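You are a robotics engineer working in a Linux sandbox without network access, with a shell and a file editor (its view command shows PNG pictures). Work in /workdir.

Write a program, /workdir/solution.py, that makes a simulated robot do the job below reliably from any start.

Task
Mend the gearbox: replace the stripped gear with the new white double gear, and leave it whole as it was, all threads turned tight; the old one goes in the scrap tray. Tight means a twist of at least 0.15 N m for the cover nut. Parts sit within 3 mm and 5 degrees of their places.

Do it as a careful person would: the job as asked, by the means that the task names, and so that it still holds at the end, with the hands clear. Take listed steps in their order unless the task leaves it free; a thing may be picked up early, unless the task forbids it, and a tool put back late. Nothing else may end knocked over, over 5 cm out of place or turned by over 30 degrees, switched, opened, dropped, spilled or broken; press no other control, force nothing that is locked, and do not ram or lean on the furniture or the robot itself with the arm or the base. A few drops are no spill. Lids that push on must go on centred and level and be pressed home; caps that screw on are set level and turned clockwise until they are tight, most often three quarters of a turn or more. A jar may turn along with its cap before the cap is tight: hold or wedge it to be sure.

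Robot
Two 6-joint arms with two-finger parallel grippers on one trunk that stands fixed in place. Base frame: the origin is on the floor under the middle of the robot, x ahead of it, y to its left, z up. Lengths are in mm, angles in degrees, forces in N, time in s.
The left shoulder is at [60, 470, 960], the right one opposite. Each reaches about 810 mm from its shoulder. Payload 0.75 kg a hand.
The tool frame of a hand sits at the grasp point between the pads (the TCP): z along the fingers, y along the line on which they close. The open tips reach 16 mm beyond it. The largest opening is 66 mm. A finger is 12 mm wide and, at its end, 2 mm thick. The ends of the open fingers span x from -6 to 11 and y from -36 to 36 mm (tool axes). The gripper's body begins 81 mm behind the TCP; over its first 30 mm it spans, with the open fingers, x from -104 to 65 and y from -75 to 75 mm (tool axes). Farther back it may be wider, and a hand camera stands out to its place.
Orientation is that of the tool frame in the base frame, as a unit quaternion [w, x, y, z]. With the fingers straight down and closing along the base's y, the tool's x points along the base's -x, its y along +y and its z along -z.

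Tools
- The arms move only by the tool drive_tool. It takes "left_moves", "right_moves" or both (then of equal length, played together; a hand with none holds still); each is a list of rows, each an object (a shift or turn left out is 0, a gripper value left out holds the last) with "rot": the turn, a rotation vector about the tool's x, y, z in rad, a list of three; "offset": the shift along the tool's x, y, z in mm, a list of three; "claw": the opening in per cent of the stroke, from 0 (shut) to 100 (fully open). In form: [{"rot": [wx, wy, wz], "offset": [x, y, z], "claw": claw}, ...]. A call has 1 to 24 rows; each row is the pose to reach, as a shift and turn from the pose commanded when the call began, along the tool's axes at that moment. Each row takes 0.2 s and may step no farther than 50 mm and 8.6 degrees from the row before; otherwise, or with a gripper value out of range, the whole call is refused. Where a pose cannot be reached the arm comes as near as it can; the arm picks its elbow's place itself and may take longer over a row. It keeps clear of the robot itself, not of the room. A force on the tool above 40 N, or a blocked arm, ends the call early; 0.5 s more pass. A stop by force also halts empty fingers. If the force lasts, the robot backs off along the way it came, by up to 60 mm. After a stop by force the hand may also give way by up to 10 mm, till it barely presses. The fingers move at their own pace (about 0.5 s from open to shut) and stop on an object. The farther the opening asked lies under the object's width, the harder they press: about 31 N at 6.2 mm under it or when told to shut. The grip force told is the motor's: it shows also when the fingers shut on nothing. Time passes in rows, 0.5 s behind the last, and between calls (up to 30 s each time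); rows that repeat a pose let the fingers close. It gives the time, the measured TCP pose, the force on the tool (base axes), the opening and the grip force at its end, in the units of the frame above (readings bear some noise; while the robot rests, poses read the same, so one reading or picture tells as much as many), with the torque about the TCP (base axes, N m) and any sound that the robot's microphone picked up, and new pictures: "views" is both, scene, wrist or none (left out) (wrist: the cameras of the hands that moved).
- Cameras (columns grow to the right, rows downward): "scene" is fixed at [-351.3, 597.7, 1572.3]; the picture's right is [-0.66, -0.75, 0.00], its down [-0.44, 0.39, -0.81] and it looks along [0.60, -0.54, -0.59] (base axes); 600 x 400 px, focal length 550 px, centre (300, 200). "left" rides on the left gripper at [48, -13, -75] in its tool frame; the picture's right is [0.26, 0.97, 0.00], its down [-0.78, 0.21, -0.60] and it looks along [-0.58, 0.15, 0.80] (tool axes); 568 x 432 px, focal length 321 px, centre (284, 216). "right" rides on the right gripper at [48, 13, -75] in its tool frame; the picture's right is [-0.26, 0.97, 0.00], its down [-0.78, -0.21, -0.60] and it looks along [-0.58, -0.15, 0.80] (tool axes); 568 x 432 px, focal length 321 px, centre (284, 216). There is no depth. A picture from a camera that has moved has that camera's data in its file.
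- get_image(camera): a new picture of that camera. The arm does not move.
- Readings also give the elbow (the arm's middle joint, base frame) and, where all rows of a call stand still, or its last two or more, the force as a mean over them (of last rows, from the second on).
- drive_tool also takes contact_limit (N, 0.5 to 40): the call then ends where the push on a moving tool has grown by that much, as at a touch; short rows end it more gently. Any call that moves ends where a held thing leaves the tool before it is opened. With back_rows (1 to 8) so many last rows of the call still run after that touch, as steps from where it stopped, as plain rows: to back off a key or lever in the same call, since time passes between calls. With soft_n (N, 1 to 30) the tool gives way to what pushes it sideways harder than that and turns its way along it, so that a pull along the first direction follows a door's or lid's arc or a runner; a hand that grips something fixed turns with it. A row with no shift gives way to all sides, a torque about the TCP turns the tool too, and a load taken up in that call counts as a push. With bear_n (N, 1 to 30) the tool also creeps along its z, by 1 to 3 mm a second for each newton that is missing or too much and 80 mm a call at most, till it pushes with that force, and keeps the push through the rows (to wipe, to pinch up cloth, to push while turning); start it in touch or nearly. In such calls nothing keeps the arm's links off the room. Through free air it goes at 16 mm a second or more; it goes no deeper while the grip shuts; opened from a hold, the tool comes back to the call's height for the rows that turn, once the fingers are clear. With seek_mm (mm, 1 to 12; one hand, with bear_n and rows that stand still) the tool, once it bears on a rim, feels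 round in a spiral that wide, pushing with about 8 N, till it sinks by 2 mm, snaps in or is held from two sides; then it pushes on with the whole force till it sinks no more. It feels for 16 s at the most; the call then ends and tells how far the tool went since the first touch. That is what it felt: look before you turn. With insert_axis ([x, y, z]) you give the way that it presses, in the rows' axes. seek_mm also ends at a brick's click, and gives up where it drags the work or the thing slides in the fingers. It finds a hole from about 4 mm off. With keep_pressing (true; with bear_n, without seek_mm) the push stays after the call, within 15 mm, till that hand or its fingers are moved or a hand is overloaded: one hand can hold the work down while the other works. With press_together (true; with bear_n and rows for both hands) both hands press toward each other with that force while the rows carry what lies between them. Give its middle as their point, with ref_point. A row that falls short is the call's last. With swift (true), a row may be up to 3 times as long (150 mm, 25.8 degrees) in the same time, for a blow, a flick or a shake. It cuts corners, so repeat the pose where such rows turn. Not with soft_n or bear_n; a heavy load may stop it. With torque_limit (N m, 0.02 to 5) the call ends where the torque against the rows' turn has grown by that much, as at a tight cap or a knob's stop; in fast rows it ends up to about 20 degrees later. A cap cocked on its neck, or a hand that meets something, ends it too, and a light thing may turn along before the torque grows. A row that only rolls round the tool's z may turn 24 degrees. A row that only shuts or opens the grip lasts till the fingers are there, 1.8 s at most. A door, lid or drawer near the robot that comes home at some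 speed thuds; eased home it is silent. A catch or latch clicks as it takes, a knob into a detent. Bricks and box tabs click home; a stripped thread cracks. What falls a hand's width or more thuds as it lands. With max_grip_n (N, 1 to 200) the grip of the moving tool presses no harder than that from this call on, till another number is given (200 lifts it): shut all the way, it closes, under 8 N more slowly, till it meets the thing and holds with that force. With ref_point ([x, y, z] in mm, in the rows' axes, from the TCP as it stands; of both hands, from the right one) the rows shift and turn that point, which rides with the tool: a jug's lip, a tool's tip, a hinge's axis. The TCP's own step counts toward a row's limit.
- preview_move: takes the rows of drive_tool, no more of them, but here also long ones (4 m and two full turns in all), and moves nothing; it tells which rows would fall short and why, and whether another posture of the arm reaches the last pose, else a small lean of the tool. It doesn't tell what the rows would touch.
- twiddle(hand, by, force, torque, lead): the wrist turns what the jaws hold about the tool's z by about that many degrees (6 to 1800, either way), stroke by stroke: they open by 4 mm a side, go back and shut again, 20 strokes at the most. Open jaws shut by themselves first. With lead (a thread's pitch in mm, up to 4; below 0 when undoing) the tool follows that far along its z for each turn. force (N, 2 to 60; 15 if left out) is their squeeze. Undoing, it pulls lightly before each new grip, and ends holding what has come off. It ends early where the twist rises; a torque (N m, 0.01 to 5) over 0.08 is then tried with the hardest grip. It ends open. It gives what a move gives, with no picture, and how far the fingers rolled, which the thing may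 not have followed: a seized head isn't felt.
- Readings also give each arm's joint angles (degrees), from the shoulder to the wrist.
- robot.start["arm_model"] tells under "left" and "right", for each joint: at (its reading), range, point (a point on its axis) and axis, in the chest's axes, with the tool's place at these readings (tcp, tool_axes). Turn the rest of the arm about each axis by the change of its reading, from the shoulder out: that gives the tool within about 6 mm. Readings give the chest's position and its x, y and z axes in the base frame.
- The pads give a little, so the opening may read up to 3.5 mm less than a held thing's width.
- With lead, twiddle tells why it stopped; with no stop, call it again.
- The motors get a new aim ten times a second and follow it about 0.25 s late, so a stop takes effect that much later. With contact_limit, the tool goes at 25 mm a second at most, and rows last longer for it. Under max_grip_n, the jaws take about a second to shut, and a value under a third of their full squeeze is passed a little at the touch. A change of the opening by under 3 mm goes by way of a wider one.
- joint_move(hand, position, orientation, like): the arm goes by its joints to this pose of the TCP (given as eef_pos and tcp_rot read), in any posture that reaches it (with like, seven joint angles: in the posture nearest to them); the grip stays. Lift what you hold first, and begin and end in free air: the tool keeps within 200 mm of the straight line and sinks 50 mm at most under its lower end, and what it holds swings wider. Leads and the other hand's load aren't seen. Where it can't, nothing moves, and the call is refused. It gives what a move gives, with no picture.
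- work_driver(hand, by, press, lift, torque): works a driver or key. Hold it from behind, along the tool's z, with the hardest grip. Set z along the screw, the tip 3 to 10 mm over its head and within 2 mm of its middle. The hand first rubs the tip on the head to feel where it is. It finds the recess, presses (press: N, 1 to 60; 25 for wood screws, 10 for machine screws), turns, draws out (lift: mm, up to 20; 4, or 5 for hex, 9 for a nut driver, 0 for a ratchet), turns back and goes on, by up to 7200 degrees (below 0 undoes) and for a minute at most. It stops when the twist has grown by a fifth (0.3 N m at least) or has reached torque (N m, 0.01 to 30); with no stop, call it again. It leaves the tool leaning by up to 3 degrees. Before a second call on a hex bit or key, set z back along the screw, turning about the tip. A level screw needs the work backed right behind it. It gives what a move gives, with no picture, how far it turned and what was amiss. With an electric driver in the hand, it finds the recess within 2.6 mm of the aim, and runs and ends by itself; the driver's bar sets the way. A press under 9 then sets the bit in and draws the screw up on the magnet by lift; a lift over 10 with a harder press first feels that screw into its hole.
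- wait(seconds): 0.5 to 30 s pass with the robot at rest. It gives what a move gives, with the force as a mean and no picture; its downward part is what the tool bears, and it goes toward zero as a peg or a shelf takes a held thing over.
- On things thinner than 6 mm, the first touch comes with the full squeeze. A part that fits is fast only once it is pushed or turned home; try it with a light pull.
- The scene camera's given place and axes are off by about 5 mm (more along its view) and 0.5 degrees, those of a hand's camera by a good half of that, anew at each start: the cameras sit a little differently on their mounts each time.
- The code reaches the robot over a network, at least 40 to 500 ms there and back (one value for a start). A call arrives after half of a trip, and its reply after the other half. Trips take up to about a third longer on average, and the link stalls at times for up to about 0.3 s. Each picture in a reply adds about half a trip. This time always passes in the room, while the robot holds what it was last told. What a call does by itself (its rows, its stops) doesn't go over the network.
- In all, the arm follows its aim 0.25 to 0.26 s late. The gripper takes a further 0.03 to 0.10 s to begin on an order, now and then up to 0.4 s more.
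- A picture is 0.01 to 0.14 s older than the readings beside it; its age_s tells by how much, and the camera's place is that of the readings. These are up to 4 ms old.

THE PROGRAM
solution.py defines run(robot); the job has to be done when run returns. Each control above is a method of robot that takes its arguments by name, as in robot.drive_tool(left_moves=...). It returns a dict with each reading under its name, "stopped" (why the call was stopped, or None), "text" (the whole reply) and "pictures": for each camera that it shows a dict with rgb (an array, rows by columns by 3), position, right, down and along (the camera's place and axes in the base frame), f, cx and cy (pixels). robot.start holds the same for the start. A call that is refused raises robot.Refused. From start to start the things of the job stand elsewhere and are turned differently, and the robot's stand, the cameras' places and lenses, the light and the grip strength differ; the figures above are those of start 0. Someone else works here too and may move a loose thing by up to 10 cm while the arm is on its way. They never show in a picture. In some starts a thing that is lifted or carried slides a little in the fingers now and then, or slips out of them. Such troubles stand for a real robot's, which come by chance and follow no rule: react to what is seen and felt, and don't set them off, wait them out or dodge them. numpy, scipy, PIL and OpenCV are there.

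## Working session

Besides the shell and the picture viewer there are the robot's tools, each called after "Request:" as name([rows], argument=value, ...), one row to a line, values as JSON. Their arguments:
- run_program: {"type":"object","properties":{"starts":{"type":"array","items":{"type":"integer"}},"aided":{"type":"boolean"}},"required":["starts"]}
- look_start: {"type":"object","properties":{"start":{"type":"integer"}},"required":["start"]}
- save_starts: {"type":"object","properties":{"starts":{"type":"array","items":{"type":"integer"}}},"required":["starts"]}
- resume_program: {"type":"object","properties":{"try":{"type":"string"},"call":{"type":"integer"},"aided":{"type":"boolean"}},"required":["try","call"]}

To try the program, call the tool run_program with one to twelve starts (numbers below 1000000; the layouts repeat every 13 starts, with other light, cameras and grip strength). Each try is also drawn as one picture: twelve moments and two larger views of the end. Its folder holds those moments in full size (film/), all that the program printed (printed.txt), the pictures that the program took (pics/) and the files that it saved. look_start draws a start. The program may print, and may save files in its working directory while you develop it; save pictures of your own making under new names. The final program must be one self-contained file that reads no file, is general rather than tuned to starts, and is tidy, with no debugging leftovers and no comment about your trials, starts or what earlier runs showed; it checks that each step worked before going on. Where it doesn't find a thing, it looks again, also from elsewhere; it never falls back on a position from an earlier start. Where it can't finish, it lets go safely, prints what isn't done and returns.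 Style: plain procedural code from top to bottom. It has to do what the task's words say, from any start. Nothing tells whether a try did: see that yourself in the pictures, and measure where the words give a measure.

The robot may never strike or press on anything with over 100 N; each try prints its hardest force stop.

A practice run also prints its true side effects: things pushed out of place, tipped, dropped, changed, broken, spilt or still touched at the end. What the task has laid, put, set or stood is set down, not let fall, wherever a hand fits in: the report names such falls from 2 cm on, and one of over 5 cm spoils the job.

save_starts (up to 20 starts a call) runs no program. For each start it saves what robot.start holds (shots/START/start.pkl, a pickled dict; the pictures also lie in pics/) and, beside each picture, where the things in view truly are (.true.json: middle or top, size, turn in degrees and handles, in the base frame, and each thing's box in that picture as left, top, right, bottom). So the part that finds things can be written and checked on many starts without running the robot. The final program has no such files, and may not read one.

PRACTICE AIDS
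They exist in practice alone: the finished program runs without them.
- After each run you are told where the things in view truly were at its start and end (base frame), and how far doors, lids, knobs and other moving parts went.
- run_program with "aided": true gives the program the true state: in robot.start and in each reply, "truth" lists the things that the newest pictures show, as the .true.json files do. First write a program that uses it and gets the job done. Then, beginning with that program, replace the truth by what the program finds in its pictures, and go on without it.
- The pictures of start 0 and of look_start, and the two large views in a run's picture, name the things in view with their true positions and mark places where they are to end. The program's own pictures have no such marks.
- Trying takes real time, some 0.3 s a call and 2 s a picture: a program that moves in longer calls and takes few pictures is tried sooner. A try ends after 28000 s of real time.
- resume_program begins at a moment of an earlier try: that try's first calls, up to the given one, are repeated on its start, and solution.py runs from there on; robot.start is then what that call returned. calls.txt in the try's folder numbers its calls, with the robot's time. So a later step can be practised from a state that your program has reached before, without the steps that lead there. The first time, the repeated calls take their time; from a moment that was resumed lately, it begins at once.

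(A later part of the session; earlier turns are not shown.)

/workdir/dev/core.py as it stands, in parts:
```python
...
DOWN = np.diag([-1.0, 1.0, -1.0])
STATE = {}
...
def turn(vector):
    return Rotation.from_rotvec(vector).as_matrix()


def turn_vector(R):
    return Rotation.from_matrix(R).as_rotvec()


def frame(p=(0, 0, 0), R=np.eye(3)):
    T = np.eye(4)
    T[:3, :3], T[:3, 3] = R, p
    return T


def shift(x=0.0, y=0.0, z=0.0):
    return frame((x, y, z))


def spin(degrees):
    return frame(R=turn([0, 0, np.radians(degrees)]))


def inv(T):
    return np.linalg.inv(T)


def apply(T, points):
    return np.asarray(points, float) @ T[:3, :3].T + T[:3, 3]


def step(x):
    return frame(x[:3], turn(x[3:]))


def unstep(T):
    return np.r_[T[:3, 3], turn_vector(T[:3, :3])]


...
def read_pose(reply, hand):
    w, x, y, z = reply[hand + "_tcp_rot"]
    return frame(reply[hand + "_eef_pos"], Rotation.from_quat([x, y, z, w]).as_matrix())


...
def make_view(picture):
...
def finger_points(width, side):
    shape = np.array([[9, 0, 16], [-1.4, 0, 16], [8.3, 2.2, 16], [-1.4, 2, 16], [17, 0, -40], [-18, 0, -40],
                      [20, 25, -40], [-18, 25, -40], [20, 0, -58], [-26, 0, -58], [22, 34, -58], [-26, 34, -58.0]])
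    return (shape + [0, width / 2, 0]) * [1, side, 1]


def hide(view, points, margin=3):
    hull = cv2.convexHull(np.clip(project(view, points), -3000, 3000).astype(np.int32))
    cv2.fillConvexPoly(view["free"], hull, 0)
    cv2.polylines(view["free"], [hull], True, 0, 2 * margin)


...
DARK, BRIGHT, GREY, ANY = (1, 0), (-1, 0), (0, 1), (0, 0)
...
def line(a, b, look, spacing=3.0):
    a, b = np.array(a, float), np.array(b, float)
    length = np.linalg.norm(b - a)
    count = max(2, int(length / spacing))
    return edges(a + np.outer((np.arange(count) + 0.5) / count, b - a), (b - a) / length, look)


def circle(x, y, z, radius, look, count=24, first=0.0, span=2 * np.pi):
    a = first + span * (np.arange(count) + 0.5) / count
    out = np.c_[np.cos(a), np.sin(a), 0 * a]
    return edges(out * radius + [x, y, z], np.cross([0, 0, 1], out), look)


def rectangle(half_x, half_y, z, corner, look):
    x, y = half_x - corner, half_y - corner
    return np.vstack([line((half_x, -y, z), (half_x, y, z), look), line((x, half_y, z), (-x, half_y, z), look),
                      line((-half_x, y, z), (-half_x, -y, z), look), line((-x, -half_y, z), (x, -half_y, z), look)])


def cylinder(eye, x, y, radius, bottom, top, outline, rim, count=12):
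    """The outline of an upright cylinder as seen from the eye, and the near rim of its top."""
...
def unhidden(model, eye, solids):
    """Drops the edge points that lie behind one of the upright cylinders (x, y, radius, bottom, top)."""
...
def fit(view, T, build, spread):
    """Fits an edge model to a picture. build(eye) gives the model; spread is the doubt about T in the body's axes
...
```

```bash
cd /workdir; cat dev/models.py dev/motion0.py dev/ex7.py dev/draw.py dev/kin.py
```

```text
# Gearbox frame: origin in the middle of the plate's top, x toward the blue gear's end, z up.
PLATE = 45.0
STUD_X, MIDDLE_X, BLUE_X, PINION_X = 76.0, -6.0, 32.0, -44.0


def nut_edges(eye, x=0.0, z=0.0):
    return np.vstack([cylinder(eye, x, 0, 10.8, z + 4, z + 14, DARK, BRIGHT, 16), circle(x, 0, z + 14, 3.4, DARK, 10)])


def box_edges(eye, parts):
    model = [rectangle(88, 36, 0, 4, GREY)]
    solids = [(PINION_X, 0, 14, 1, 13)]
    for x in (STUD_X, -STUD_X):
        solids.append((x, 0, 4.5, 0, 37))
        if ("nut", x) in parts:
            model.append(nut_edges(eye, x, 45))
            solids.append((x, 0, 10.2, 49, 59))
    if "cover" in parts:
        model.append(rectangle(88, 22, 45, 8, ANY))
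    if "middle" in parts:
        model.append(circle(MIDDLE_X, 0, 36, 9, ANY))
        solids += [(MIDDLE_X, 0, 28, 1, 11)]
    if "blue" in parts:
        model.append(circle(BLUE_X, 0, 36, 9, ANY))
        solids += [(BLUE_X, 0, 28, 12, 22)]
    return unhidden(np.vstack(model), eye, solids)


def finger_edges(width):
    model = []
    for side in (1, -1):
        corners = (np.array([[11.66, 8.75, 0], [8.31, 2.23, 16], [9, 0, 16], [-1.4, 0, 16], [-6, 0, 0]]) + [0, width / 2, 0]) * [1, side, 1]
        for a, b in ((0, 1), (2, 3), (3, 4)):
            model.append(line(*corners[[a, b][::side]], DARK, 1.0))
    return np.vstack(model)


def calibrate(picture, reply, hand):
    view = make_view(picture)
    tool = read_pose(reply, hand)
    T, share, _ = fit(view, tool, lambda eye: finger_edges(reply[hand + "_width"]), (3, 3, 3, 0.1, 0.1, 0.1))
    return inv(T) @ view["pose"], share


def hand_view(picture, reply, hand, mount):
    view = make_view(picture)
    tool = read_pose(reply, hand)
    view["pose"] = tool @ mount
    for side in (1, -1):
        hide(view, apply(tool, finger_points(reply[hand + "_width"], side)))
    return view

import pickle
np.set_printoptions(precision=2, suppress=True, linewidth=200)
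LOG = []
def begin(robot, mounts=None):
    STATE['robot'] = robot; STATE['reply'] = robot.start
    for h in ('left', 'right'):
        STATE[h] = {'aim': read_pose(robot.start, h), 'lag': np.zeros(6)}
        STATE[h]['mount'] = mounts[h] if mounts else calibrate(robot.start['pictures'][h], robot.start, h)[0]
def dump(): pickle.dump((LOG, {h: STATE[h] for h in ('left', 'right')}), open('log.pkl', 'wb'))
def note(tag, h, r):
    STATE['reply'] = r; LOG.append((tag, h, r, STATE[h]['aim']))
    T = read_pose(r, h); e = unstep(T @ inv(STATE[h]['aim']))
    extra = [l for l in r['text'].split('\n') if not l.startswith(('time_s', 'left_', 'right_', 'chest', 'pictures')) and 'joints allow' not in l]
    print('%3d %-8s %s t=%.0f' % (len(LOG), tag, h[0], r['time_s']), T[:3, 3], 'off', T[:3, 3] - STATE[h]['aim'][:3, 3], np.degrees(e[3:]), 'F', r[h + '_wrist_force'], r[h+'_torque'][2], 'w', r[h + '_width'], r[h + '_grasp_force'], r['stopped'] or '', extra or '')
    return r
def here(h): return read_pose(STATE['reply'], h)
def move(h, *goals, claw=None, pace=25., hold=0, tag='move', resync=False, **kw):
    start = STATE[h]['aim']; path = []; a = start
    for b in goals:
        d = unstep(inv(a) @ b); n = int(max(1, np.ceil(np.linalg.norm(d[:3]) / pace), np.ceil(np.degrees(np.linalg.norm(d[3:])) / 8)))
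        path += [a @ step(d * k / n) for k in range(1, n + 1)]; a = b
    path += [a] * hold
    while path:
        part, path = path[:24], path[24:]
        rows = []
        for T in part:
            d = unstep(inv(STATE[h]['aim']) @ T); rows.append({'offset': d[:3].tolist(), 'rot': d[3:].tolist()})
            if claw is not None: rows[-1]['claw'] = claw
        r = STATE['robot'].drive_tool(**{h + '_moves': rows}, **kw); STATE[h]['aim'] = part[-1]
        note(tag, h, r)
        if r['stopped'] or resync or 'out of reach' in r['text']:
            STATE[h]['aim'] = here(h); break
    return r
def lagged(h, goal):
    lag = STATE[h]['lag']; return frame(goal[:3, 3] + lag[:3], turn(lag[3:]) @ goal[:3, :3])
def settle(h, goal, tries=3, tol=1.0, **kw):
    for k in range(tries):
        aim = lagged(h, goal)
        r = move(h, shift(z=30) @ aim, aim, pace=15 if k else 25, tag='settle', **kw)
        T = here(h); STATE[h]['lag'] = np.r_[aim[:3, 3] - T[:3, 3], turn_vector(aim[:3, :3] @ T[:3, :3].T)]
        e = T[:3, 3] - goal[:3, 3]; print('        err', e)
        if np.hypot(*e[:2]) < tol and abs(e[2]) < 3: break
    return r
def look(h):
    pic = STATE['robot'].get_image(camera=h); r = dict(STATE['reply']); r['pictures'] = pic['pictures']; r['truth'] = pic.get('truth'); LOG.append(('look', h, r, STATE[h]['aim']))
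    return hand_view(pic['pictures'][h], r, h, STATE[h]['mount'])
def truth(*names):
    r = STATE['robot'].get_image(camera='scene')
    print('   truth', [(t['name'], t['centre'], t['yaw'], t['tilt']) for t in r['truth'] if t['name'] in names and 'centre' in t])
def thing(name): return [t for t in STATE['robot'].start['truth'] if t['name'] == name and 'centre' in t]
def twiddle(h, **kw):
    r = STATE['robot'].twiddle(hand=h, **kw); note('twiddle', h, r); STATE[h]['aim'] = here(h); return r
def refit(h, B, parts, spread=(4, 4, 3, 1.5, 1.5, 1.5)):
    T, sh, n = fit(look(h), B, lambda e: box_edges(e, parts), spread)
    print('   fit', T[:3, 3], np.degrees(turn_vector(T[:3, :3] @ spin(-heading(T))[:3, :3]))[:2], round(heading(T), 2), round(sh, 2), n); return T
FLIP = frame(R=DOWN)
def roll(h): return STATE['reply'][h + '_joint angles'][6] * (1 if h == 'right' else -1)
def rolls(h, plan, tag='roll', **kw):
    rows = [{'rot': [0, 0, float(np.radians(a))], 'claw': c} for a, c in plan]
    r = STATE['robot'].drive_tool(**{h + '_moves': rows}, **kw); STATE[h]['aim'] = STATE[h]['aim'] @ spin(plan[-1][0]); note(tag, h, r)
    print('      j', r[h + '_joint angles']); return r
def ramp(a, b, s): 
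    n = int(np.ceil(abs(b - a) / s)); return [a + (b - a) * k / n for k in range(1, n + 1)]
def seen(*names):
    print('   truth', [(t['name'][-5:], t['centre'], t['yaw'], t['tilt']) for t in LOG[-1][2]['truth'] if t['name'] in names and 'centre' in t])
def resume(robot, run):
    log, st = pickle.load(open(f'/workdir/runs/{run}/log.pkl', 'rb'))
    STATE.update(st); STATE['robot'] = robot
    r = robot.start
    for tag, h, x, aim in log:
        if x['time_s'] <= r['time_s'] + 0.01: STATE[h]['aim'] = aim; STATE['reply'] = x
    print('resumed at', r.get('time_s'), STATE['reply']['time_s'], [k for k in r][:6])
def run(robot):
  try:
    resume(robot, '010_start1'); h = 'left'
    B = shift(335.65, 24.77, 767.11) @ frame(R=turn(np.radians([-1.21, .86, 0]))) @ spin(-68.4)
    parts = {('nut', 76), 'cover', 'middle', 'blue'}
    rolls(h, [(a, 50) for a in ramp(0, -roll(h) - 55.7 + 68.4 - 0, 23.9)])
    move(h, STATE[h]['aim'], claw=0, hold=2); look(h)
    seat = STATE[h]['aim']
    move(h, shift(z=50) @ seat); look(h); seen('gearbox frame', 'cover nut')
    move(h, shift(1.5, 1.5, 10) @ seat, pace=12); look(h); seen('gearbox frame', 'cover nut')
    r = move(h, STATE[h]['aim'], hold=2, bear_n=5, seek_mm=5, resync=True); look(h); seen('gearbox frame', 'cover nut')
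    move(h, STATE[h]['aim'], claw=50, hold=1); look(h); seen('gearbox frame', 'cover nut')
    rolls(h, [(a, 50) for a in ramp(0, -165 - roll(h), 23.9)])
    for k in range(9):
        r = rolls(h, [(0, 0)] * 2 + [(a, 0) for a in ramp(0, 330, 23.9)], torque_limit=0.2)
        if r['stopped']:
            look(h); seen('gearbox frame', 'cover nut'); break
        rolls(h, [(0, 50)] + [(a, 50) for a in ramp(0, -330, 23.9)])
        look(h); seen('gearbox frame', 'cover nut')
    STATE[h]['aim'] = here(h)
    for k in range(8):
        rolls(h, [(5, 0)] * 3); look(h); seen('gearbox frame', 'cover nut')
  finally: dump()
def overlay(view, T, sc=2, model=None, w=None):
    im=(255*(view['rgb']/255)**.8).astype(np.uint8).copy(); im[view['free']==0]=im[view['free']==0]//2+np.array([0,0,50],np.uint8)
    im=cv2.resize(im,None,fx=sc,fy=sc,interpolation=cv2.INTER_CUBIC)
    if model is None: model,w=STATE['last_fit'][:2]
    if w is None: w=np.ones(len(model))
    for q,k in zip((project(view,apply(T,model[:,:3]))+.5)*sc,w):
        cv2.circle(im,tuple(int(a) for a in q),1,(0,255,0) if k>.4 else (255,0,0),-1)
    return im
def sheet(ims,cols,path):
    h=max(i.shape[0] for i in ims); w=max(i.shape[1] for i in ims)
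    M=np.zeros((h*((len(ims)+cols-1)//cols),w*cols,3),np.uint8)
    for k,i in enumerate(ims): M[k//cols*h:k//cols*h+i.shape[0],k%cols*w:k%cols*w+i.shape[1]]=i
    cv2.imwrite(path,M[...,::-1])
import numpy as np
from scipy.spatial.transform import Rotation as Rot
IDX=[0,1,3,4,5,6]
def arm(start,h):
    m=start['arm_model'][h]
    C=np.array(start['chest axes']).T; c=np.array(start['chest position'])
    pts=np.array(m['point'])[IDX]@C.T+c; ax=np.array(m['axis'])[IDX]@C.T
    ax/=np.linalg.norm(ax,axis=1)[:,None]
    R=Rot.from_matrix(C@np.array(m['tool_axes']).T).as_matrix()
    return dict(at=np.array(m['at'])[IDX],pts=pts,ax=ax,tcp=C@np.array(m['tcp'])+c,R=R)
def fk(a,q):
    R=np.eye(3); t=np.zeros(3); P=[];A=[]
    for p,x,d in zip(a['pts'],a['ax'],np.radians(q-a['at'])):
        P.append(R@p+t);A.append(R@x)
        r=Rot.from_rotvec(x*d).as_matrix(); t=t+R@(p-r@p); R=R@r
    p=R@a['tcp']+t; P=np.array(P);A=np.array(A)
    return p,R@a['R'],np.vstack([np.cross(A,p-P).T,A.T])
def ik(a,p,R,q):
    q=np.array(q,float)
    for _ in range(30):
        p0,R0,J=fk(a,q)
        e=np.r_[p-p0,200*Rot.from_matrix(R@R0.T).as_rotvec()]; Jw=J*np.r_[1,1,1,200,200,200][:,None]
        q+=np.degrees(np.linalg.solve(Jw.T@Jw+np.eye(6)*1,Jw.T@e))
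    return q
```

View /workdir/start0/pics/000_scene.png

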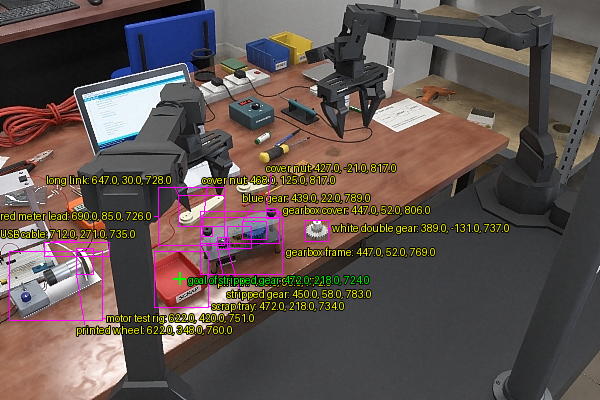

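View /workdir/start0/pics/000_left.png

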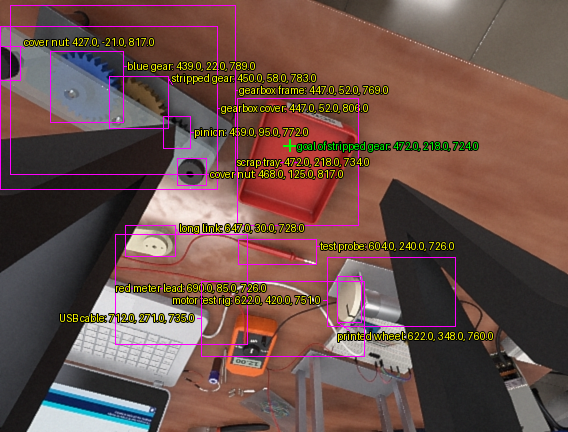

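```bash
cd /workdir; cat runs/011_start1/printed.txt | cut -c1-260; ls runs/011_start1 runs/011_start1/pics | head -50; cat dev/ex6.py; cat shots/0/pics/000_scene.true.json | head -c 3500
```

```text
resumed at 98.2 98.2 ['stopped', 'text', 'time_s', 'left_eef_pos', 'left_tcp_rot', 'left_wrist_force']
  1 roll     l t=100 [306.5  99.  828.3] off [ 0.68  0.48 -0.17] [ 0.26 -0.14 -0.72] F [1.4, -0.9, 0.6] 0.01 w 32.8 0.0  
      j [55.8, 28.8, 0.0, 94.8, 1.6, 56.7, -13.9]
  2 move     l t=102 [307.   99.2 828.2] off [ 1.18  0.68 -0.27] [ 0.3  -0.3   0.11] F [0.6, -1.7, 0.5] -0.03 w 19.6 24.9  
  4 move     l t=103 [304.  103.1 864.1] off [ -1.82   4.58 -14.37] [1.51 0.68 0.09] F [0.1, 0.4, -3.0] -0.01 w 19.6 24.9  
   truth [('frame', [339.0, 29.0, 769.0], -66.0, 0), ('r nut', [306.0, 103.0, 860.0], 140.0, 2), ('r nut', [369.0, -41.0, 817.0], -66.0, 0)]
  6 move     l t=105 [308.8  98.  845.2] off [ 1.48 -2.02  6.73] [-0.59 -0.8   0.28] F [0.0, -1.1, 2.6] 0.01 w 19.6 24.8  
   truth [('frame', [339.0, 29.0, 769.0], -66.0, 0), ('r nut', [310.0, 97.0, 840.0], 140.0, 1), ('r nut', [369.0, -41.0, 817.0], -66.0, 0)]
  8 move     l t=116 [307.5  99.7 827.8] off [  0.18  -0.32 -10.67] [-0.69 -0.32  0.22] F [1.8, -2.0, 5.7] 0.04 w 19.6 24.3 stopped in row 3 (left hand): it sank and bears again, or is held from two sides; the commanded pose is now the measured one ['the left 
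   truth [('frame', [340.0, 29.0, 769.0], -66.0, 0), ('r nut', [309.0, 99.0, 823.0], 143.0, 0), ('r nut', [371.0, -40.0, 817.0], -66.0, 0)]
 10 move     l t=118 [307.2  98.8 828. ] off [-0.3 -0.9  0.2] [-0.16 -0.03  0.  ] F [1.7, -3.3, 1.3] 0.06 w 32.6 0.1  
   truth [('frame', [340.0, 29.0, 769.0], -66.0, 0), ('r nut', [309.0, 99.0, 823.0], 145.0, 0), ('r nut', [371.0, -40.0, 817.0], -66.0, 0)]
 12 roll     l t=120 [307.3  99.3 827.9] off [-0.2 -0.4  0.1] [-0.15 -0.02 -0.86] F [0.1, 0.7, 0.2] 0.01 w 32.6 0.0  
      j [55.4, 28.3, 0.0, 95.8, 2.3, 55.2, 164.1]
 13 roll     l t=122 [308.5 100.2 827.8] off [1.  0.5 0. ] [ -1.44  -1.87 -75.11] F [-0.6, 0.4, -0.1] -0.06 w 19.5 25.0 stopped in row 6 (left hand): the torque grew by the amount asked; the commanded pose is now the measured one ['stopped in row 6 (left hand)
      j [55.3, 28.3, 0.0, 95.8, 2.2, 55.3, 119.6]
   truth [('frame', [332.0, 27.0, 769.0], -73.0, 0), ('r nut', [309.0, 100.0, 823.0], 100.0, 0), ('r nut', [354.0, -46.0, 817.0], -73.0, 0)]
 15 roll     l t=124 [308.6 100.2 827.7] off [ 0.1  0.  -0.1] [-0.1   0.12  1.09] F [-0.9, 1.1, -0.2] 0.05 w 19.5 25.2  
      j [55.2, 28.4, 0.0, 95.8, 2.3, 55.3, 115.7]
   truth [('frame', [332.0, 27.0, 769.0], -73.0, 0), ('r nut', [309.0, 100.0, 823.0], 96.0, 0), ('r nut', [354.0, -46.0, 817.0], -73.0, 0)]
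 17 roll     l t=125 [308.6 100.2 827.7] off [ 0.1  0.  -0.1] [-0.24  0.08  1.57] F [2.0, -2.0, 0.0] 0.11 w 19.5 25.0  
      j [55.2, 28.4, 0.0, 95.8, 2.3, 55.2, 111.0]
   truth [('frame', [332.0, 27.0, 769.0], -73.0, 0), ('r nut', [309.0, 100.0, 823.0], 92.0, 0), ('r nut', [354.0, -46.0, 817.0], -73.0, 0)]
 19 roll     l t=126 [308.7 100.1 827.7] off [ 0.2 -0.1 -0.1] [-0.13  0.05  1.65] F [1.9, -2.1, 0.5] 0.15 w 19.5 25.4  
      j [55.2, 28.4, 0.0, 95.8, 2.4, 55.2, 106.1]
   truth [('frame', [332.0, 27.0, 769.0], -73.0, 0), ('r nut', [309.0, 100.0, 823.0], 87.0, 0), ('r nut', [354.0, -46.0, 817.0], -73.0, 0)]
 21 roll     l t=128 [308.7 100.1 827.7] off [ 0.2 -0.1 -0.1] [-0.23  0.18  1.62] F [2.3, -2.9, 0.0] 0.19 w 19.5 25.1  
      j [55.2, 28.4, 0.0, 95.8, 2.5, 55.2, 101.1]
   truth [('frame', [332.0, 27.0, 769.0], -73.0, 0), ('r nut', [309.0, 100.0, 823.0], 82.0, 0), ('r nut', [354.0, -46.0, 817.0], -73.0, 0)]
 23 roll     l t=129 [308.7 100.  827.7] off [ 0.2 -0.2 -0.1] [-0.32  0.32  1.94] F [2.9, -2.8, 1.3] 0.23 w 19.5 25.0  
      j [55.1, 28.3, 0.0, 95.8, 2.6, 55.2, 96.2]
   truth [('frame', [332.0, 27.0, 769.0], -73.0, 0), ('r nut', [309.0, 100.0, 823.0], 78.0, 0), ('r nut', [354.0, -46.0, 817.0], -73.0, 0)]
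 25 roll     l t=130 [308.6  99.3 828. ] off [ 0.1 -0.9  0.2] [-0.51  0.07  2.15] F [5.0, -6.4, 1.1] 0.21 w 19.5 25.1  
      j [55.2, 28.3, 0.0, 95.8, 2.6, 55.0, 91.5]
   truth [('frame', [329.0, 25.0, 769.0], -75.0, 0), ('r nut', [309.0, 99.0, 823.0], 73.0, 0), ('r nut', [349.0, -48.0, 817.0], -75.0, 0)]
 27 roll     l t=132 [308.6  98.4 827.8] off [ 0.1 -1.8  0. ] [-0.82  0.17  1.64] F [4.3, -6.3, 2.4] 0.11 w 19.5 24.7  
      j [55.2, 28.3, 0.0, 95.8, 2.9, 54.8, 85.7]
   truth [('frame', [325.0, 23.0, 769.0], -78.0, 0), ('r nut', [309.0, 98.0, 823.0], 67.0, 0), ('r nut', [341.0, -51.0, 818.0], -78.0, 0)]
 29 roll     l t=133 [307.9  97.7 828.1] off [-0.6 -2.5  0.3] [-0.82  0.02  2.14] F [1.8, -5.1, -0.3] 0.29 w 19.5 25.6  
      j [55.3, 28.3, 0.0, 95.8, 2.8, 54.7, 81.5]
   truth [('frame', [321.0, 22.0, 770.0], -81.0, 0), ('r nut', [308.0, 97.0, 823.0], 63.0, 1), ('r nut', [332.0, -53.0, 818.0], -81.0, 0)]
runs/011_start1:
calls.txt
film
film.png
log.pkl
pics
printed.txt
solution.py

runs/011_start1/pics:
056_left.json
056_left.png
060_left.json
060_left.png
062_left.json
062_left.png
064_left.json
064_left.png
067_left.json
067_left.png
069_left.json
069_left.png
073_left.json
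073_left.png
075_left.json
075_left.png
077_left.json
077_left.png
079_left.json
079_left.png
081_left.json
081_left.png
084_left.json
084_left.png
086_left.json
086_left.png
088_left.json
088_left.png
090_left.json
090_left.png
def run(robot):
  try:
    begin(robot); h = 'left'
    fr = thing('gearbox frame')[0]; B = shift(*fr['centre'][:2], 765) @ spin(fr['yaw'])
    swift = fr['centre'][1] < 100
    parts = {('nut', 76), ('nut', -76), 'cover', 'middle', 'blue'}
    move('right', frame([250, -250, 1000], DOWN))
    settle(h, B @ shift(-95, 0, 130) @ FLIP, tries=1)
    B = refit(h, B, parts, (6, 6, 4, 3, 3, 3))
    x = -76; G = FLIP
    settle(h, B @ shift(x, 0, 90) @ G, claw=60, tries=1)
    B = refit(h, B, parts)
    settle(h, B @ shift(x, 0, 65) @ G)
    B = refit(h, B, parts)
    rolls(h, [(a, 50) for a in ramp(0, 165 - roll(h), 23.9)])
    for k in range(11):
        if swift:
            try: rolls(h, [(0, 0)] * 2 + [(a, 0) for a in ramp(0, -330, 48)] + [(-330, 0), (-330, 50), (-330, 50)] + [(a, 50) for a in ramp(-330, 0, 70)] + [(0, 50)], swift=True)
            except robot.Refused as e: print(e); swift = False
        if not swift:
            rolls(h, [(0, 0)] + [(a, 0) for a in ramp(0, -330, 23.9)] + [(-330, 50)])
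            rolls(h, [(a, 50) for a in ramp(0, 330, 23.9)])
        look(h); seen('gearbox frame', 'cover nut')
        if k in (2, 5): move(h, shift(z=2.7) @ STATE[h]['aim'])
        t = [t for t in LOG[-1][2]['truth'] if t['name'] == 'cover nut' and t['centre'][1] > fr['centre'][1]]
        if t and (t[0]['tilt'] > 10 or t[0]['centre'][2] < 815): break
  finally: dump()
{"time_s": 0.0, "things": [{"name": "gearbox frame", "centre": [447.0, 52.0, 769.0], "size": [176.0, 72.0, 98.0], "yaw": -106.0, "tilt": 0, "foot_top_z": [720.0, 818.0], "box": [200, 217, 282, 274]}, {"name": "pinion", "centre": [459.0, 95.0, 772.0], "size": [28.0, 28.0, 12.0], "yaw": -106.0, "tilt": 0, "foot_top_z": [766.0, 778.0], "box": [217, 237, 229, 249]}, {"name": "white double gear", "centre": [389.0, -131.0, 737.0], "size": [55.0, 56.0, 35.0], "yaw": 9.0, "tilt": 0, "foot_top_z": [720.0, 755.0], "box": [305, 220, 328, 241]}, {"name": "blue gear", "centre": [439.0, 22.0, 789.0], "size": [55.0, 56.0, 24.0], "yaw": -106.0, "tilt": 0, "foot_top_z": [777.0, 801.0], "box": [242, 221, 266, 239]}, {"name": "gearbox cover", "centre": [447.0, 52.0, 806.0], "size": [176.0, 44.0, 8.0], "yaw": -106.0, "tilt": 0, "foot_top_z": [802.0, 810.0], "box": [200, 211, 279, 243]}, {"name": "cover nut", "centre": [468.0, 125.0, 817.0], "size": [22.0, 22.0, 14.0], "yaw": -106.0, "tilt": 0, "foot_top_z": [810.0, 824.0], "box": [202, 226, 212, 236]}, {"name": "cover nut", "centre": [427.0, -21.0, 817.0], "size": [22.0, 22.0, 14.0], "yaw": -106.0, "tilt": 0, "foot_top_z": [810.0, 824.0], "box": [266, 208, 276, 218]}, {"name": "stripped gear", "centre": [450.0, 58.0, 783.0], "size": [55.0, 52.0, 35.0], "yaw": -106.0, "tilt": 0, "foot_top_z": [766.0, 801.0], "box": [227, 226, 251, 248]}, {"name": "scrap tray", "top": [472.0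, 218.0, 724.0], "size": [94.0, 114.0], "yaw": -92.0}, {"name": "scrap tray", "centre": [472.0, 218.0, 734.0], "size": [100.0, 120.0, 28.0], "yaw": -92.0, "tilt": 0, "foot_top_z": [720.0, 748.0], "box": [154, 251, 208, 307]}, {"name": "test probe", "centre": [604.0, 240.0, 726.0], "size": [111.0, 14.0, 14.0], "yaw": -90.0, "tilt": 8, "foot_top_z": [717.0, 736.0]}, {"name": "printed wheel", "centre": [622.0, 348.0, 760.0], "moves": "turns", "axis": [0.0, -1.0, 0.0], "pivot": [622.0, 350.0, 760.0], "now": 0.0, "shut_open": [0.0, 360.0], "box": [76, 248, 93, 274]}, {"name": "long link", "centre": [647.0, 30.0, 728.0], "size": [145.0, 44.0, 17.0], "yaw": -82.0, "tilt": 0, "foot_top_z": [720.0, 737.0], "box": [178, 195, 224, 226]}, {"name": "red meter lead", "centre": [690.0, 85.0, 726.0], "corners": [[758.0, 238.0, 762.0], [604.0, 185.0, 724.0], [694.0, -70.0, 721.0], [707.0, -71.0, 721.0]], "top_z": 773.0, "box": [158, 187, 224, 245]}, {"name": "motor test rig", "centre": [622.0, 420.0, 751.0], "size": [170.0, 76.0, 62.0], "yaw": -90.0, "tilt": 0, "foot_top_z": [720.0, 782.0], "box": [9, 251, 102, 320]}, {"name": "USB cable", "centre": [712.0, 271.0, 735.0], "corners": [[815.0, 177.0, 729.0], [698.0, 403.0, 772.0], [698.0, 403.0, 772.0], [696.0, 204.0, 722.0]], "top_z": 788.0, "box": [44, 242, 109, 256]}]}
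```

```bash
cd /workdir; cat dev/crop.py; python - <<'E'
import pickle
log,st=pickle.load(open('runs/011_start1/log.pkl','rb'))
for i in (7,12): print(log[i][2]['text'][-900:]); print('--')
print(log[2][2]['pictures']['left'].keys())
E
ls runs/010_start1/pics | grep png | tr '\n' ' '; ls runs/011_start1/film; cat runs/011_start1/calls.txt | tail -5
```

```text
import sys
from PIL import Image, ImageDraw
# crop.py out cols scale file:x0,y0,x1,y1 ...
out, cols, sc = sys.argv[1], int(sys.argv[2]), float(sys.argv[3]); ims=[]
for a in sys.argv[4:]:
    f,b=a.split(':'); b=list(map(int,b.split(',')))
    im=Image.open(f).convert('RGB').crop(b); im=im.point(lambda v:255*(v/255)**.7).resize((int(im.width*sc),int(im.height*sc)),Image.BICUBIC)
    d=ImageDraw.Draw(im)
    for x in range((b[0]+19)//20*20,b[2],20): d.line([((x-b[0])*sc,0),((x-b[0])*sc,6)],fill=(255,255,0)); d.text(((x-b[0])*sc+2,6),str(x),fill=(255,255,0))
    for y in range((b[1]+19)//20*20,b[3],20): d.line([(0,(y-b[1])*sc),(6,(y-b[1])*sc)],fill=(255,255,0)); d.text((8,(y-b[1])*sc-5),str(y),fill=(255,255,0))
    ims.append(im)
w=max(i.width for i in ims);h=max(i.height for i in ims)
M=Image.new('RGB',(w*cols,h*((len(ims)+cols-1)//cols)))
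for k,i in enumerate(ims): M.paste(i,(k%cols*w,k//cols*h))
M.save(out)
8, -2.0, 5.7]
left_mean force: [0.2, -0.21, 7.29]
left_torque: [0.25, 0.08, 0.04]
left_width: 19.6
left_grasp_force: 24.3
left_joint angles: [55.4, 28.4, 0.0, 95.7, 2.2, 55.4, -13.7]
left_elbow: [171.0, 308.9, 1196.2]
right_eef_pos: [250.0, -250.8, 1000.7]
right_tcp_rot: [0.003, 0.0, 1.0, 0.002]
right_wrist_force: [0.1, 0.1, -0.7]
right_mean force: [0.18, 0.11, -0.04]
right_torque: [0.04, 0.01, -0.01]
right_width: 65.9
right_grasp_force: 0.1
right_joint angles: [49.2, -11.9, 0.0, 114.5, -0.1, 77.2, 49.1]
right_elbow: [58.0, -473.0, 1265.9]
left joints allow a turn about the tool's z of: [160.0, -190.0]
the left tool went since the first touch: [-1.7, 2.2, -1.9]
chest position: [-0.1, 0.2, 960.1]
chest axes: [[1.0, 0.0, 0.0001], [0.0, 1.0, 0.0], [-0.0001, 0.0, 1.0]]
stopped in row 3 (left hand): it sank and bears again, or is held from two sides; the commanded pose is now the measured one
--
time_s: 122.1
left_eef_pos: [308.5, 100.2, 827.8]
left_tcp_rot: [-0.015, -0.542, 0.84, -0.005]
left_wrist_force: [-0.6, 0.4, -0.1]
left_torque: [0.01, -0.06, -0.06]
left_width: 19.5
left_grasp_force: 25.0
left_joint angles: [55.3, 28.3, 0.0, 95.8, 2.2, 55.3, 119.6]
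left_elbow: [171.0, 309.9, 1195.9]
right_eef_pos: [250.0, -250.8, 1000.8]
right_tcp_rot: [0.003, 0.0, 1.0, 0.002]
right_wrist_force: [0.0, -0.6, -0.1]
right_torque: [0.0, -0.03, 0.0]
right_width: 65.9
right_grasp_force: 0.0
right_joint angles: [49.2, -11.9, 0.0, 114.5, -0.1, 77.2, 49.1]
right_elbow: [58.0, -473.0, 1265.9]
left joints allow a turn about the tool's z of: [290.0, -50.0]
chest position: [-0.0, 0.2, 960.1]
chest axes: [[1.0, 0.0, 0.0], [0.0, 1.0, 0.0], [0.0, 0.0, 1.0]]
stopped in row 6 (left hand): the torque grew by the amount asked; the commanded pose is now the measured one
--
dict_keys(['position', 'right', 'down', 'along', 'f', 'cx', 'cy', 'age_s', 'rgb'])
000_left.png 000_right.png 000_scene.png 003_left.png 006_left.png 008_left.png 014_left.png 018_left.png 022_left.png 027_left.png 031_left.png 035_left.png 040_left.png 044_left.png 048_left.png 052_left.png 056_left.png 00_0s.png
01_14s.png
02_22s.png
03_39s.png
04_47s.png
05_63s.png
06_71s.png
07_87s.png
08_95s.png
09_116s.png
10_122s.png
11_133s.png
69 130.4 s get_image
70 131.7 s drive_tool
71 131.8 s get_image
72 133.1 s drive_tool
73 133.2 s get_image
```

```bash
cd /workdir; python dev/crop.py /tmp/a.png 2 3 runs/010_start1/pics/003_left.png:150,0,400,200 runs/010_start1/pics/006_left.png:150,0,400,200 shots/1/pics/000_scene.png:200,180,450,380 shots/3/pics/000_scene.png:200,160,450,360; python - <<'E'
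import pickle
for s in (1,3):
    import json
    t=json.load(open(f'shots/{s}/pics/000_scene.true.json'))
    print([(x['name'],x.get('box')) for x in t['things'] if x['name']=='gearbox frame'])
E
```

```text
[('gearbox frame', [210, 225, 322, 292])]
[('gearbox frame', [226, 293, 363, 397])]
```

View /tmp/a.png

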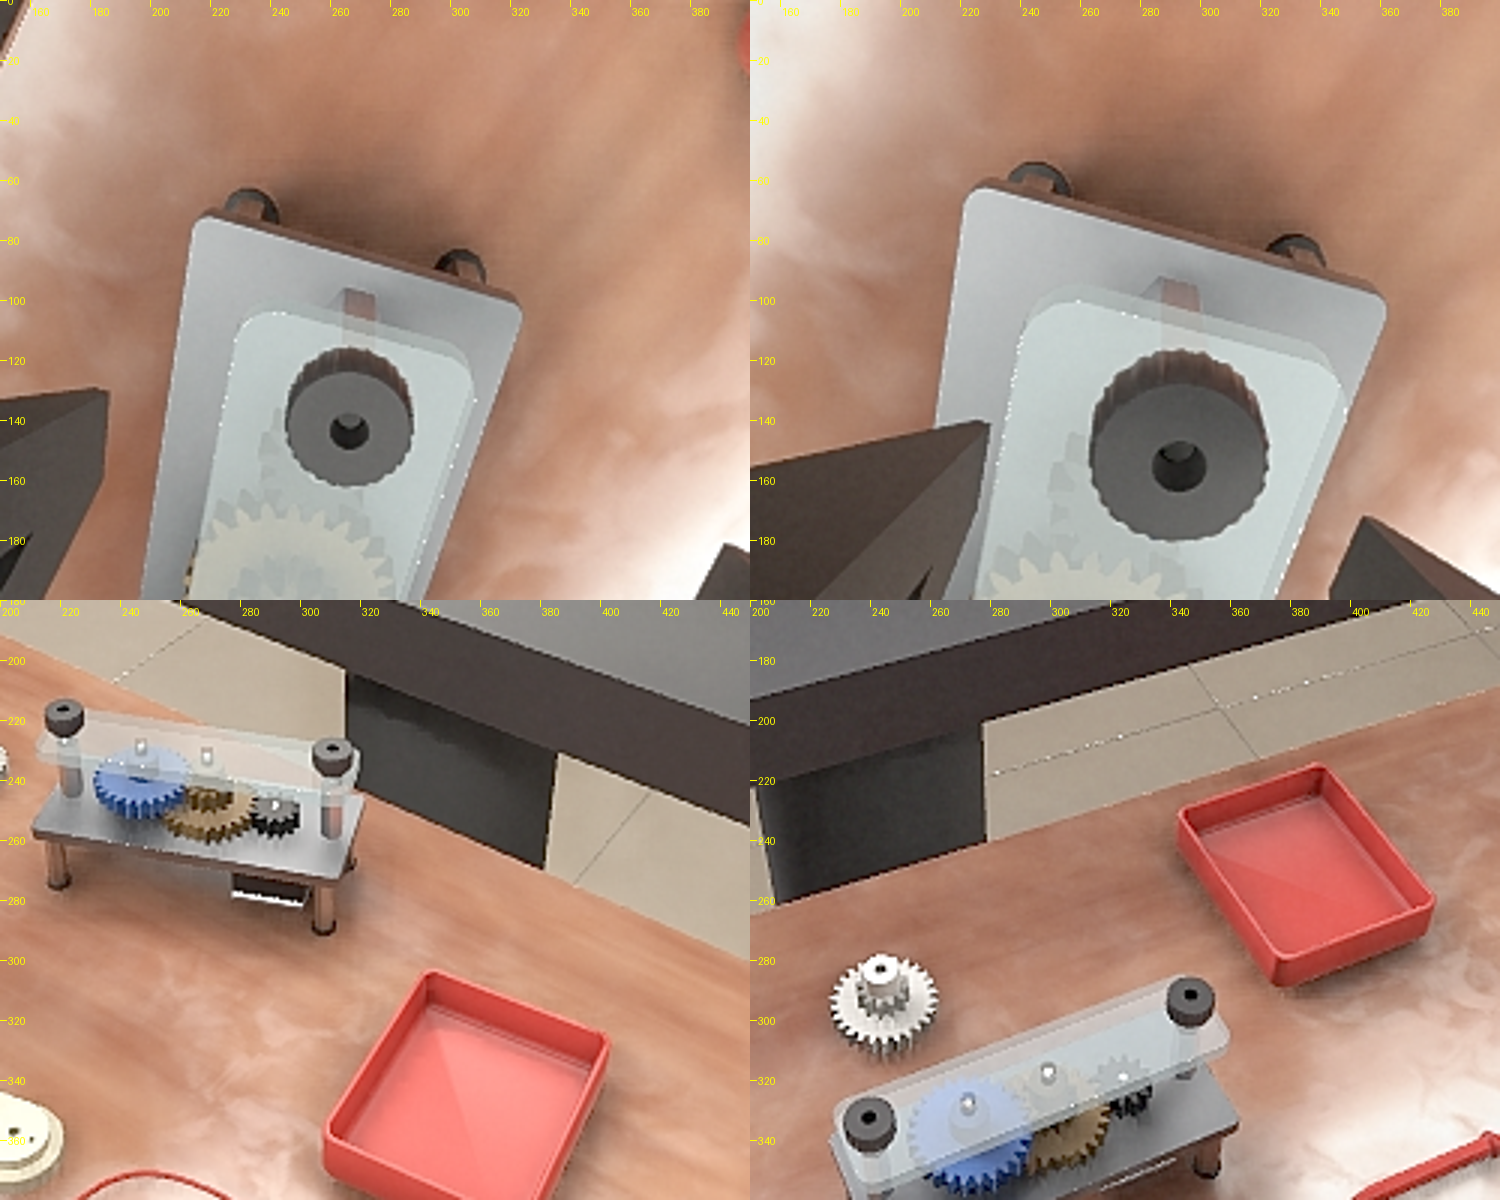

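```bash
cd /workdir; python - <<'E'
import pickle, numpy as np
for s in (0,5,7,20,31):
    st=pickle.load(open(f'shots/{s}/start.pkl','rb'))
    m=st['arm_model']['left']; print(st['chest position'], np.round(m['point'][1],1), np.round(m['point'][5],1), np.round(m['tcp'],1), st['left_eef_pos'], st['right_eef_pos'], st['left_width'])
print(m['range'])
log,_=pickle.load(open('runs/011_start1/log.pkl','rb'))
print(log[7][2].keys())
E
cat > dev/motion.py <<'E'


# ---------------------------------------------------------------- moving the arms
# Poses are given in a level world frame. Each arm keeps how its read pose differs from the true one (lean, rise)
# and how far it trails its command on the way down (lag).

HANDS = ("left", "right")
REACH = 588.0
HIGH = 905.0
LAST_JOINT = 165.0


class Failed(Exception):
    pass


def set_up_arms(start):
    chest = frame(start["chest position"], np.array(start["chest axes"]).T)
    for hand in HANDS:
        read = read_pose(start, hand)
        view = make_view(start["pictures"][hand])
        fingers = fit(view, read, lambda eye: finger_edges(start[hand + "_width"]), (3, 3, 3, 0.1, 0.1, 0.1))[0]
        STATE[hand] = {"aim": read, "lag": np.zeros(6), "lean": np.eye(3), "rise": 0.0, "holds": None,
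                       "told mount": inv(read) @ view["pose"], "mount": inv(fingers) @ view["pose"],
                       "shoulder": apply(chest, start["arm_model"][hand]["point"][1])}


def corrected(hand, read):
    return frame(read[:3, 3] + [0, 0, STATE[hand]["rise"]], STATE[hand]["lean"] @ read[:3, :3])


def tool(hand):
    return corrected(hand, read_pose(STATE["reply"], hand))


def width(hand):
    return STATE["reply"][hand + "_width"]


def roll(hand):
    return STATE["reply"][hand + "_joint angles"][6] * (1 if hand == "right" else -1)


def bearing(hand, point):
    out = np.asarray(point)[:2] - STATE[hand]["shoulder"][:2]
    return np.degrees(np.arctan2(out[1], out[0]))


def grasp(point, yaw, tilt=0.0, pad=(0, 0, 0)):
    """The tool pose that has the pad point at the point, its camera looking toward yaw, its fingers leaning that way."""
    return frame(point) @ spin(yaw) @ frame(R=turn([0, -np.radians(tilt), 0]) @ DOWN) @ frame(-np.array(pad, float))


def stretch(hand, T):
    return np.linalg.norm(apply(T, [0, 0, -200]) - STATE[hand]["shoulder"])


def raised(hand, T, z):
    """The pose at that height, drawn toward the shoulder as far as the arm's length demands."""
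    T = shift(z=z - T[2, 3]) @ T
    back = apply(spin(bearing(hand, T[:3, 3])), [-2, 0, 0])
    while stretch(hand, T) > REACH + 10:
        T = frame(back) @ T
    return T


def command(hand, goal):
    arm = STATE[hand]
    return frame(goal[:3, 3] - [0, 0, arm["rise"]] + arm["lag"][:3], turn(arm["lag"][3:]) @ arm["lean"].T @ goal[:3, :3])


def send(hand, rows, **options):
    """Plays rows of (step, claw) and tells why they ended early, if they did."""
    arm = STATE[hand]
    moves = [{"offset": x[:3].tolist(), "rot": x[3:].tolist(), **({} if claw is None else {"claw": claw})}
             for x, claw in rows]
    reply = STATE["reply"] = STATE["robot"].drive_tool(**{hand + "_moves": moves}, **options)
    why = reply["stopped"] or ("out of reach" if "out of reach" in reply["text"] else None)
    arm["aim"] = read_pose(reply, hand) if why else arm["aim"] @ step(rows[-1][0])
    return why


def follow(hand, aims, claw=None, pace=35.0, rest=0, **options):
    path, a = [], STATE[hand]["aim"]
    for b in aims:
        x = unstep(inv(a) @ b)
        count = int(max(1, np.ceil(np.linalg.norm(x[:3]) / pace), np.ceil(np.degrees(np.linalg.norm(x[3:])) / 8)))
        path += [a @ step(x * (k + 1) / count) for k in range(count)]
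        a = b
    path += [a] * rest
    for k in range(0, len(path), 24):
        why = send(hand, [(unstep(inv(STATE[hand]["aim"]) @ T), claw) for T in path[k:k + 24]], **options)
        if why:
            return why
    return None


def move(hand, *goals, **options):
    return follow(hand, [command(hand, goal) for goal in goals], **options)


def learn_lag(hand):
    aim, read = STATE[hand]["aim"], read_pose(STATE["reply"], hand)
    STATE[hand]["lag"] = np.r_[aim[:3, 3] - read[:3, 3], turn_vector(aim[:3, :3] @ read[:3, :3].T)]


def lower(hand, goal, **options):
    """Comes down to the goal, from farther up if need be, so that the joints' friction always acts the same way."""
    hop = [raised(hand, goal, goal[2, 3] + 32)] if tool(hand)[2, 3] < goal[2, 3] + 8 else []
    why = move(hand, *hop, goal, pace=15, **options)
    if not why:
        learn_lag(hand)
    return goal[:3, 3] - tool(hand)[:3, 3]


def travel(hand, goal, claw=None):
    """Goes up, across and down to a goal in free air."""
    z = max(HIGH, goal[2, 3] + 30)
    here = tool(hand)
    way = [raised(hand, here, z)] if here[2, 3] < z - 30 else []
    if abs(roll(hand)) > 80:
        if way:
            move(hand, way.pop())
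        roll_to(hand, 0)
    why = move(hand, *way, raised(hand, goal, z), raised(hand, goal, goal[2, 3]), claw=claw)
    if not why:
        learn_lag(hand)
    return why


def rolling(first, last, claw):
    count = max(1, int(np.ceil(abs(last - first) / 23.9)))
    return [(np.r_[0, 0, 0, 0, 0, np.radians(a)], claw) for a in np.linspace(first, last, count + 1)[1:]]


def roll_to(hand, angle, claw=None):
    return send(hand, rolling(0, angle - roll(hand), claw))


def set_claw(hand, claw, **options):
    return send(hand, [(np.zeros(6), claw)], **options)


def sag(hand, T, depth):
    """The pose turned down about the shoulder. That joint is the softest, so this pushes without drifting sideways."""
    pivot = frame(STATE[hand]["shoulder"]) @ spin(bearing(hand, T[:3, 3]))
    return pivot @ frame(R=turn([0, depth / apply(inv(pivot), T[:3, 3])[0], 0])) @ inv(pivot) @ T


def relax(hand):
    """Commands the arm to where it is, so that it neither presses nor creeps."""
    return sag(hand, read_pose(STATE["reply"], hand), -3.0)


def downward(hand):
    return (-STATE[hand]["aim"][2, :3]).tolist()


def look(hand):
    arm = STATE[hand]
    view = make_view(STATE["robot"].get_image(camera=hand)["pictures"][hand])
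    view["tool"] = corrected(hand, view["pose"] @ inv(arm["told mount"]))
    view["pose"] = view["tool"] @ arm["mount"]
    for side in (1, -1):
        hide(view, apply(view["tool"], finger_points(width(hand), side)))
    return view
E
cat > dev/models.py <<'E'


# Gearbox frame: origin in the middle of the plate's top, x toward the blue gear's end, z up.
PLATE = 45.0
STUD_X, MIDDLE_X, BLUE_X, PINION_X = 76.0, -6.0, 32.0, -44.0
COVER_TOP, HUB_TOP = 44.5, 35.55


def nut_edges(eye, x=0.0, z=0.0):
    return np.vstack([cylinder(eye, x, 0, 10.45, z + 3.9, z + 14.1, DARK, BRIGHT, 16), circle(x, 0, z + 14.1, 3.1, DARK, 10)])


def box_edges(eye, parts):
    model = [rectangle(88.2, 36.1, 0, 4, GREY)]
    solids = [(PINION_X, 0, 14, 1, 13)]
    for x in (STUD_X, -STUD_X):
        solids.append((x, 0, 4.5, 0, 37))
        if ("nut", x) in parts:
            model.append(nut_edges(eye, x, COVER_TOP))
            solids.append((x, 0, 9.9, 49, 58))
        else:
            model.append(circle(x, 0, 53, 2.8, ANY, 10))
    if "cover" in parts:
        model.append(rectangle(88, 22, COVER_TOP, 8, ANY))
    if "middle" in parts:
        model.append(circle(MIDDLE_X, 0, HUB_TOP, 8.9, ANY))
        solids += [(MIDDLE_X, 0, 28, 1, 11)]
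    if "blue" in parts:
        model.append(circle(BLUE_X, 0, HUB_TOP, 8.9, ANY))
        solids += [(BLUE_X, 0, 28, 12, 22)]
    return unhidden(np.vstack(model), eye, solids)


def finger_edges(width):
    model = []
    for side in (1, -1):
        corners = (np.array([[11.66, 8.75, 0], [8.31, 2.23, 16], [9, 0, 16], [-1.4, 0, 16], [-6, 0, 0]]) + [0, width / 2, 0]) * [1, side, 1]
        for a, b in ((0, 1), (2, 3), (3, 4)):
            model.append(line(*corners[[a, b][::side]], DARK, 1.0))
    return np.vstack(model)
E
cat > dev/trace.py <<'E'


# ---- dev tracing
import pickle, copy, re
np.set_printoptions(precision=1, suppress=True, linewidth=220)
LOG = []
SHOWN = ('gearbox frame', 'cover nut', 'gearbox cover', 'blue gear', 'stripped gear', 'white double gear', 'scrap tray', 'pinion')
def say(*a):
    with open('trace.txt', 'a') as f: print(*a, file=f)
def snapshot(): return copy.deepcopy({k: v for k, v in STATE.items() if k not in ('robot', 'last_fit', 'reply', 'views', 'map')})
class Tracer:
    def __init__(s, robot): s.r = robot; s.start = robot.start; s.Refused = robot.Refused; s.n = 0; s.truth = robot.start.get('truth')
    def __getattr__(s, name):
        def call(**kw):
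            r = getattr(s.r, name)(**kw); s.n += 1
            if r.get('truth'): s.truth = r['truth']
            LOG.append((s.n, name, kw, r, snapshot(), STATE.get('reply') if name == 'get_image' else None))
            return r
        return call
def dump():
    with open('log.pkl', 'wb') as f: pickle.dump((STATE['robot'].start, LOG), f)
_send = send
def send(hand, rows, **options):
    why = _send(hand, rows, **options); r = STATE['reply']; T = read_pose(r, hand); e = unstep(T @ inv(STATE[hand]['aim']))
    extra = [l for l in r['text'].split('\n') if not l.startswith(('time_s', 'left_', 'right_', 'chest', 'pictures', 'stopped')) and 'joints allow' not in l]
    import sys
    fr = sys._getframe(1); names = []
    while fr and len(names) < 3:
        if fr.f_code.co_name not in ('follow', 'move'): names.append(fr.f_code.co_name)
        fr = fr.f_back
    say('%3d t=%.0f %s %s' % (STATE['robot'].n, r['time_s'], hand[0], '<'.join(names[:2])), tool(hand)[:3, 3], 'off', T[:3, 3] - STATE[hand]['aim'][:3, 3], 'F', r[hand + '_wrist_force'], r[hand + '_torque'][2], 'w', r[hand + '_width'], r[hand + '_grasp_force'], 'roll', roll(hand), (why or '').replace('; the commanded pose is now the measured one', ''), extra or '')
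    return why
def things(name): return [t for t in STATE['robot'].truth or [] if t['name'] == name and 'centre' in t]
def seen(*names):
    say('      truth', '; '.join('%s %d %d %d y%d t%d' % (t['name'][-5:], *t['centre'], t['yaw'], t['tilt']) for t in STATE['robot'].truth or [] if t['name'] in (names or SHOWN) and 'centre' in t))
E
```

```text
[0.0, -0.0, 959.9] [ 60. 470.   0.] [377.6 182.  231.1] [375.8 183.8  31.3] [375.8, 183.7, 991.4] [272.7, -99.3, 1077.0] 66.0
[-0.1, 0.0, 960.0] [ 60. 470.   0.] [368.8 199.4 273. ] [367.5 201.   73.3] [367.6, 200.9, 1033.2] [270.7, -104.7, 1064.6] 66.0
[-0.1, 0.0, 960.1] [ 60. 470.   0.] [291.2  11.6 281.2] [289.8  14.2  81.5] [289.9, 14.1, 1041.5] [412.9, -311.2, 1001.7] 65.9
[-0.0, -0.1, 959.8] [ 60. 470.   0.] [352.2  49.1 251.3] [350.5  51.4  51.6] [350.5, 51.3, 1011.5] [416.2, -297.6, 1064.9] 66.0
[-0.1, -0.1, 959.9] [ 60. 470.   0.] [330.  130.4 229. ] [328.8 132.4  29.2] [328.7, 132.5, 989.1] [381.6, -171.8, 989.7] 66.0
[[-175.0, 175.0], [-104.0, 70.0], [0.0, 0.0], [2.0, 178.0], [-175.0, 175.0], [-105.0, 126.0], [-175.0, 175.0]]
dict_keys(['stopped', 'text', 'time_s', 'left_eef_pos', 'left_tcp_rot', 'left_wrist_force', 'left_mean force', 'left_torque', 'left_width', 'left_grasp_force', 'left_joint angles', 'left_elbow', 'right_eef_pos', 'right_tcp_rot', 'right_wrist_force', 'right_mean force', 'right_torque', 'right_width', 'right_grasp_force', 'right_joint angles', 'right_elbow', "left joints allow a turn about the tool's z of", 'the left tool went since the first touch', 'chest position', 'chest axes', 'stopped in row 3 (left hand)', 'truth', 'pictures'])
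```

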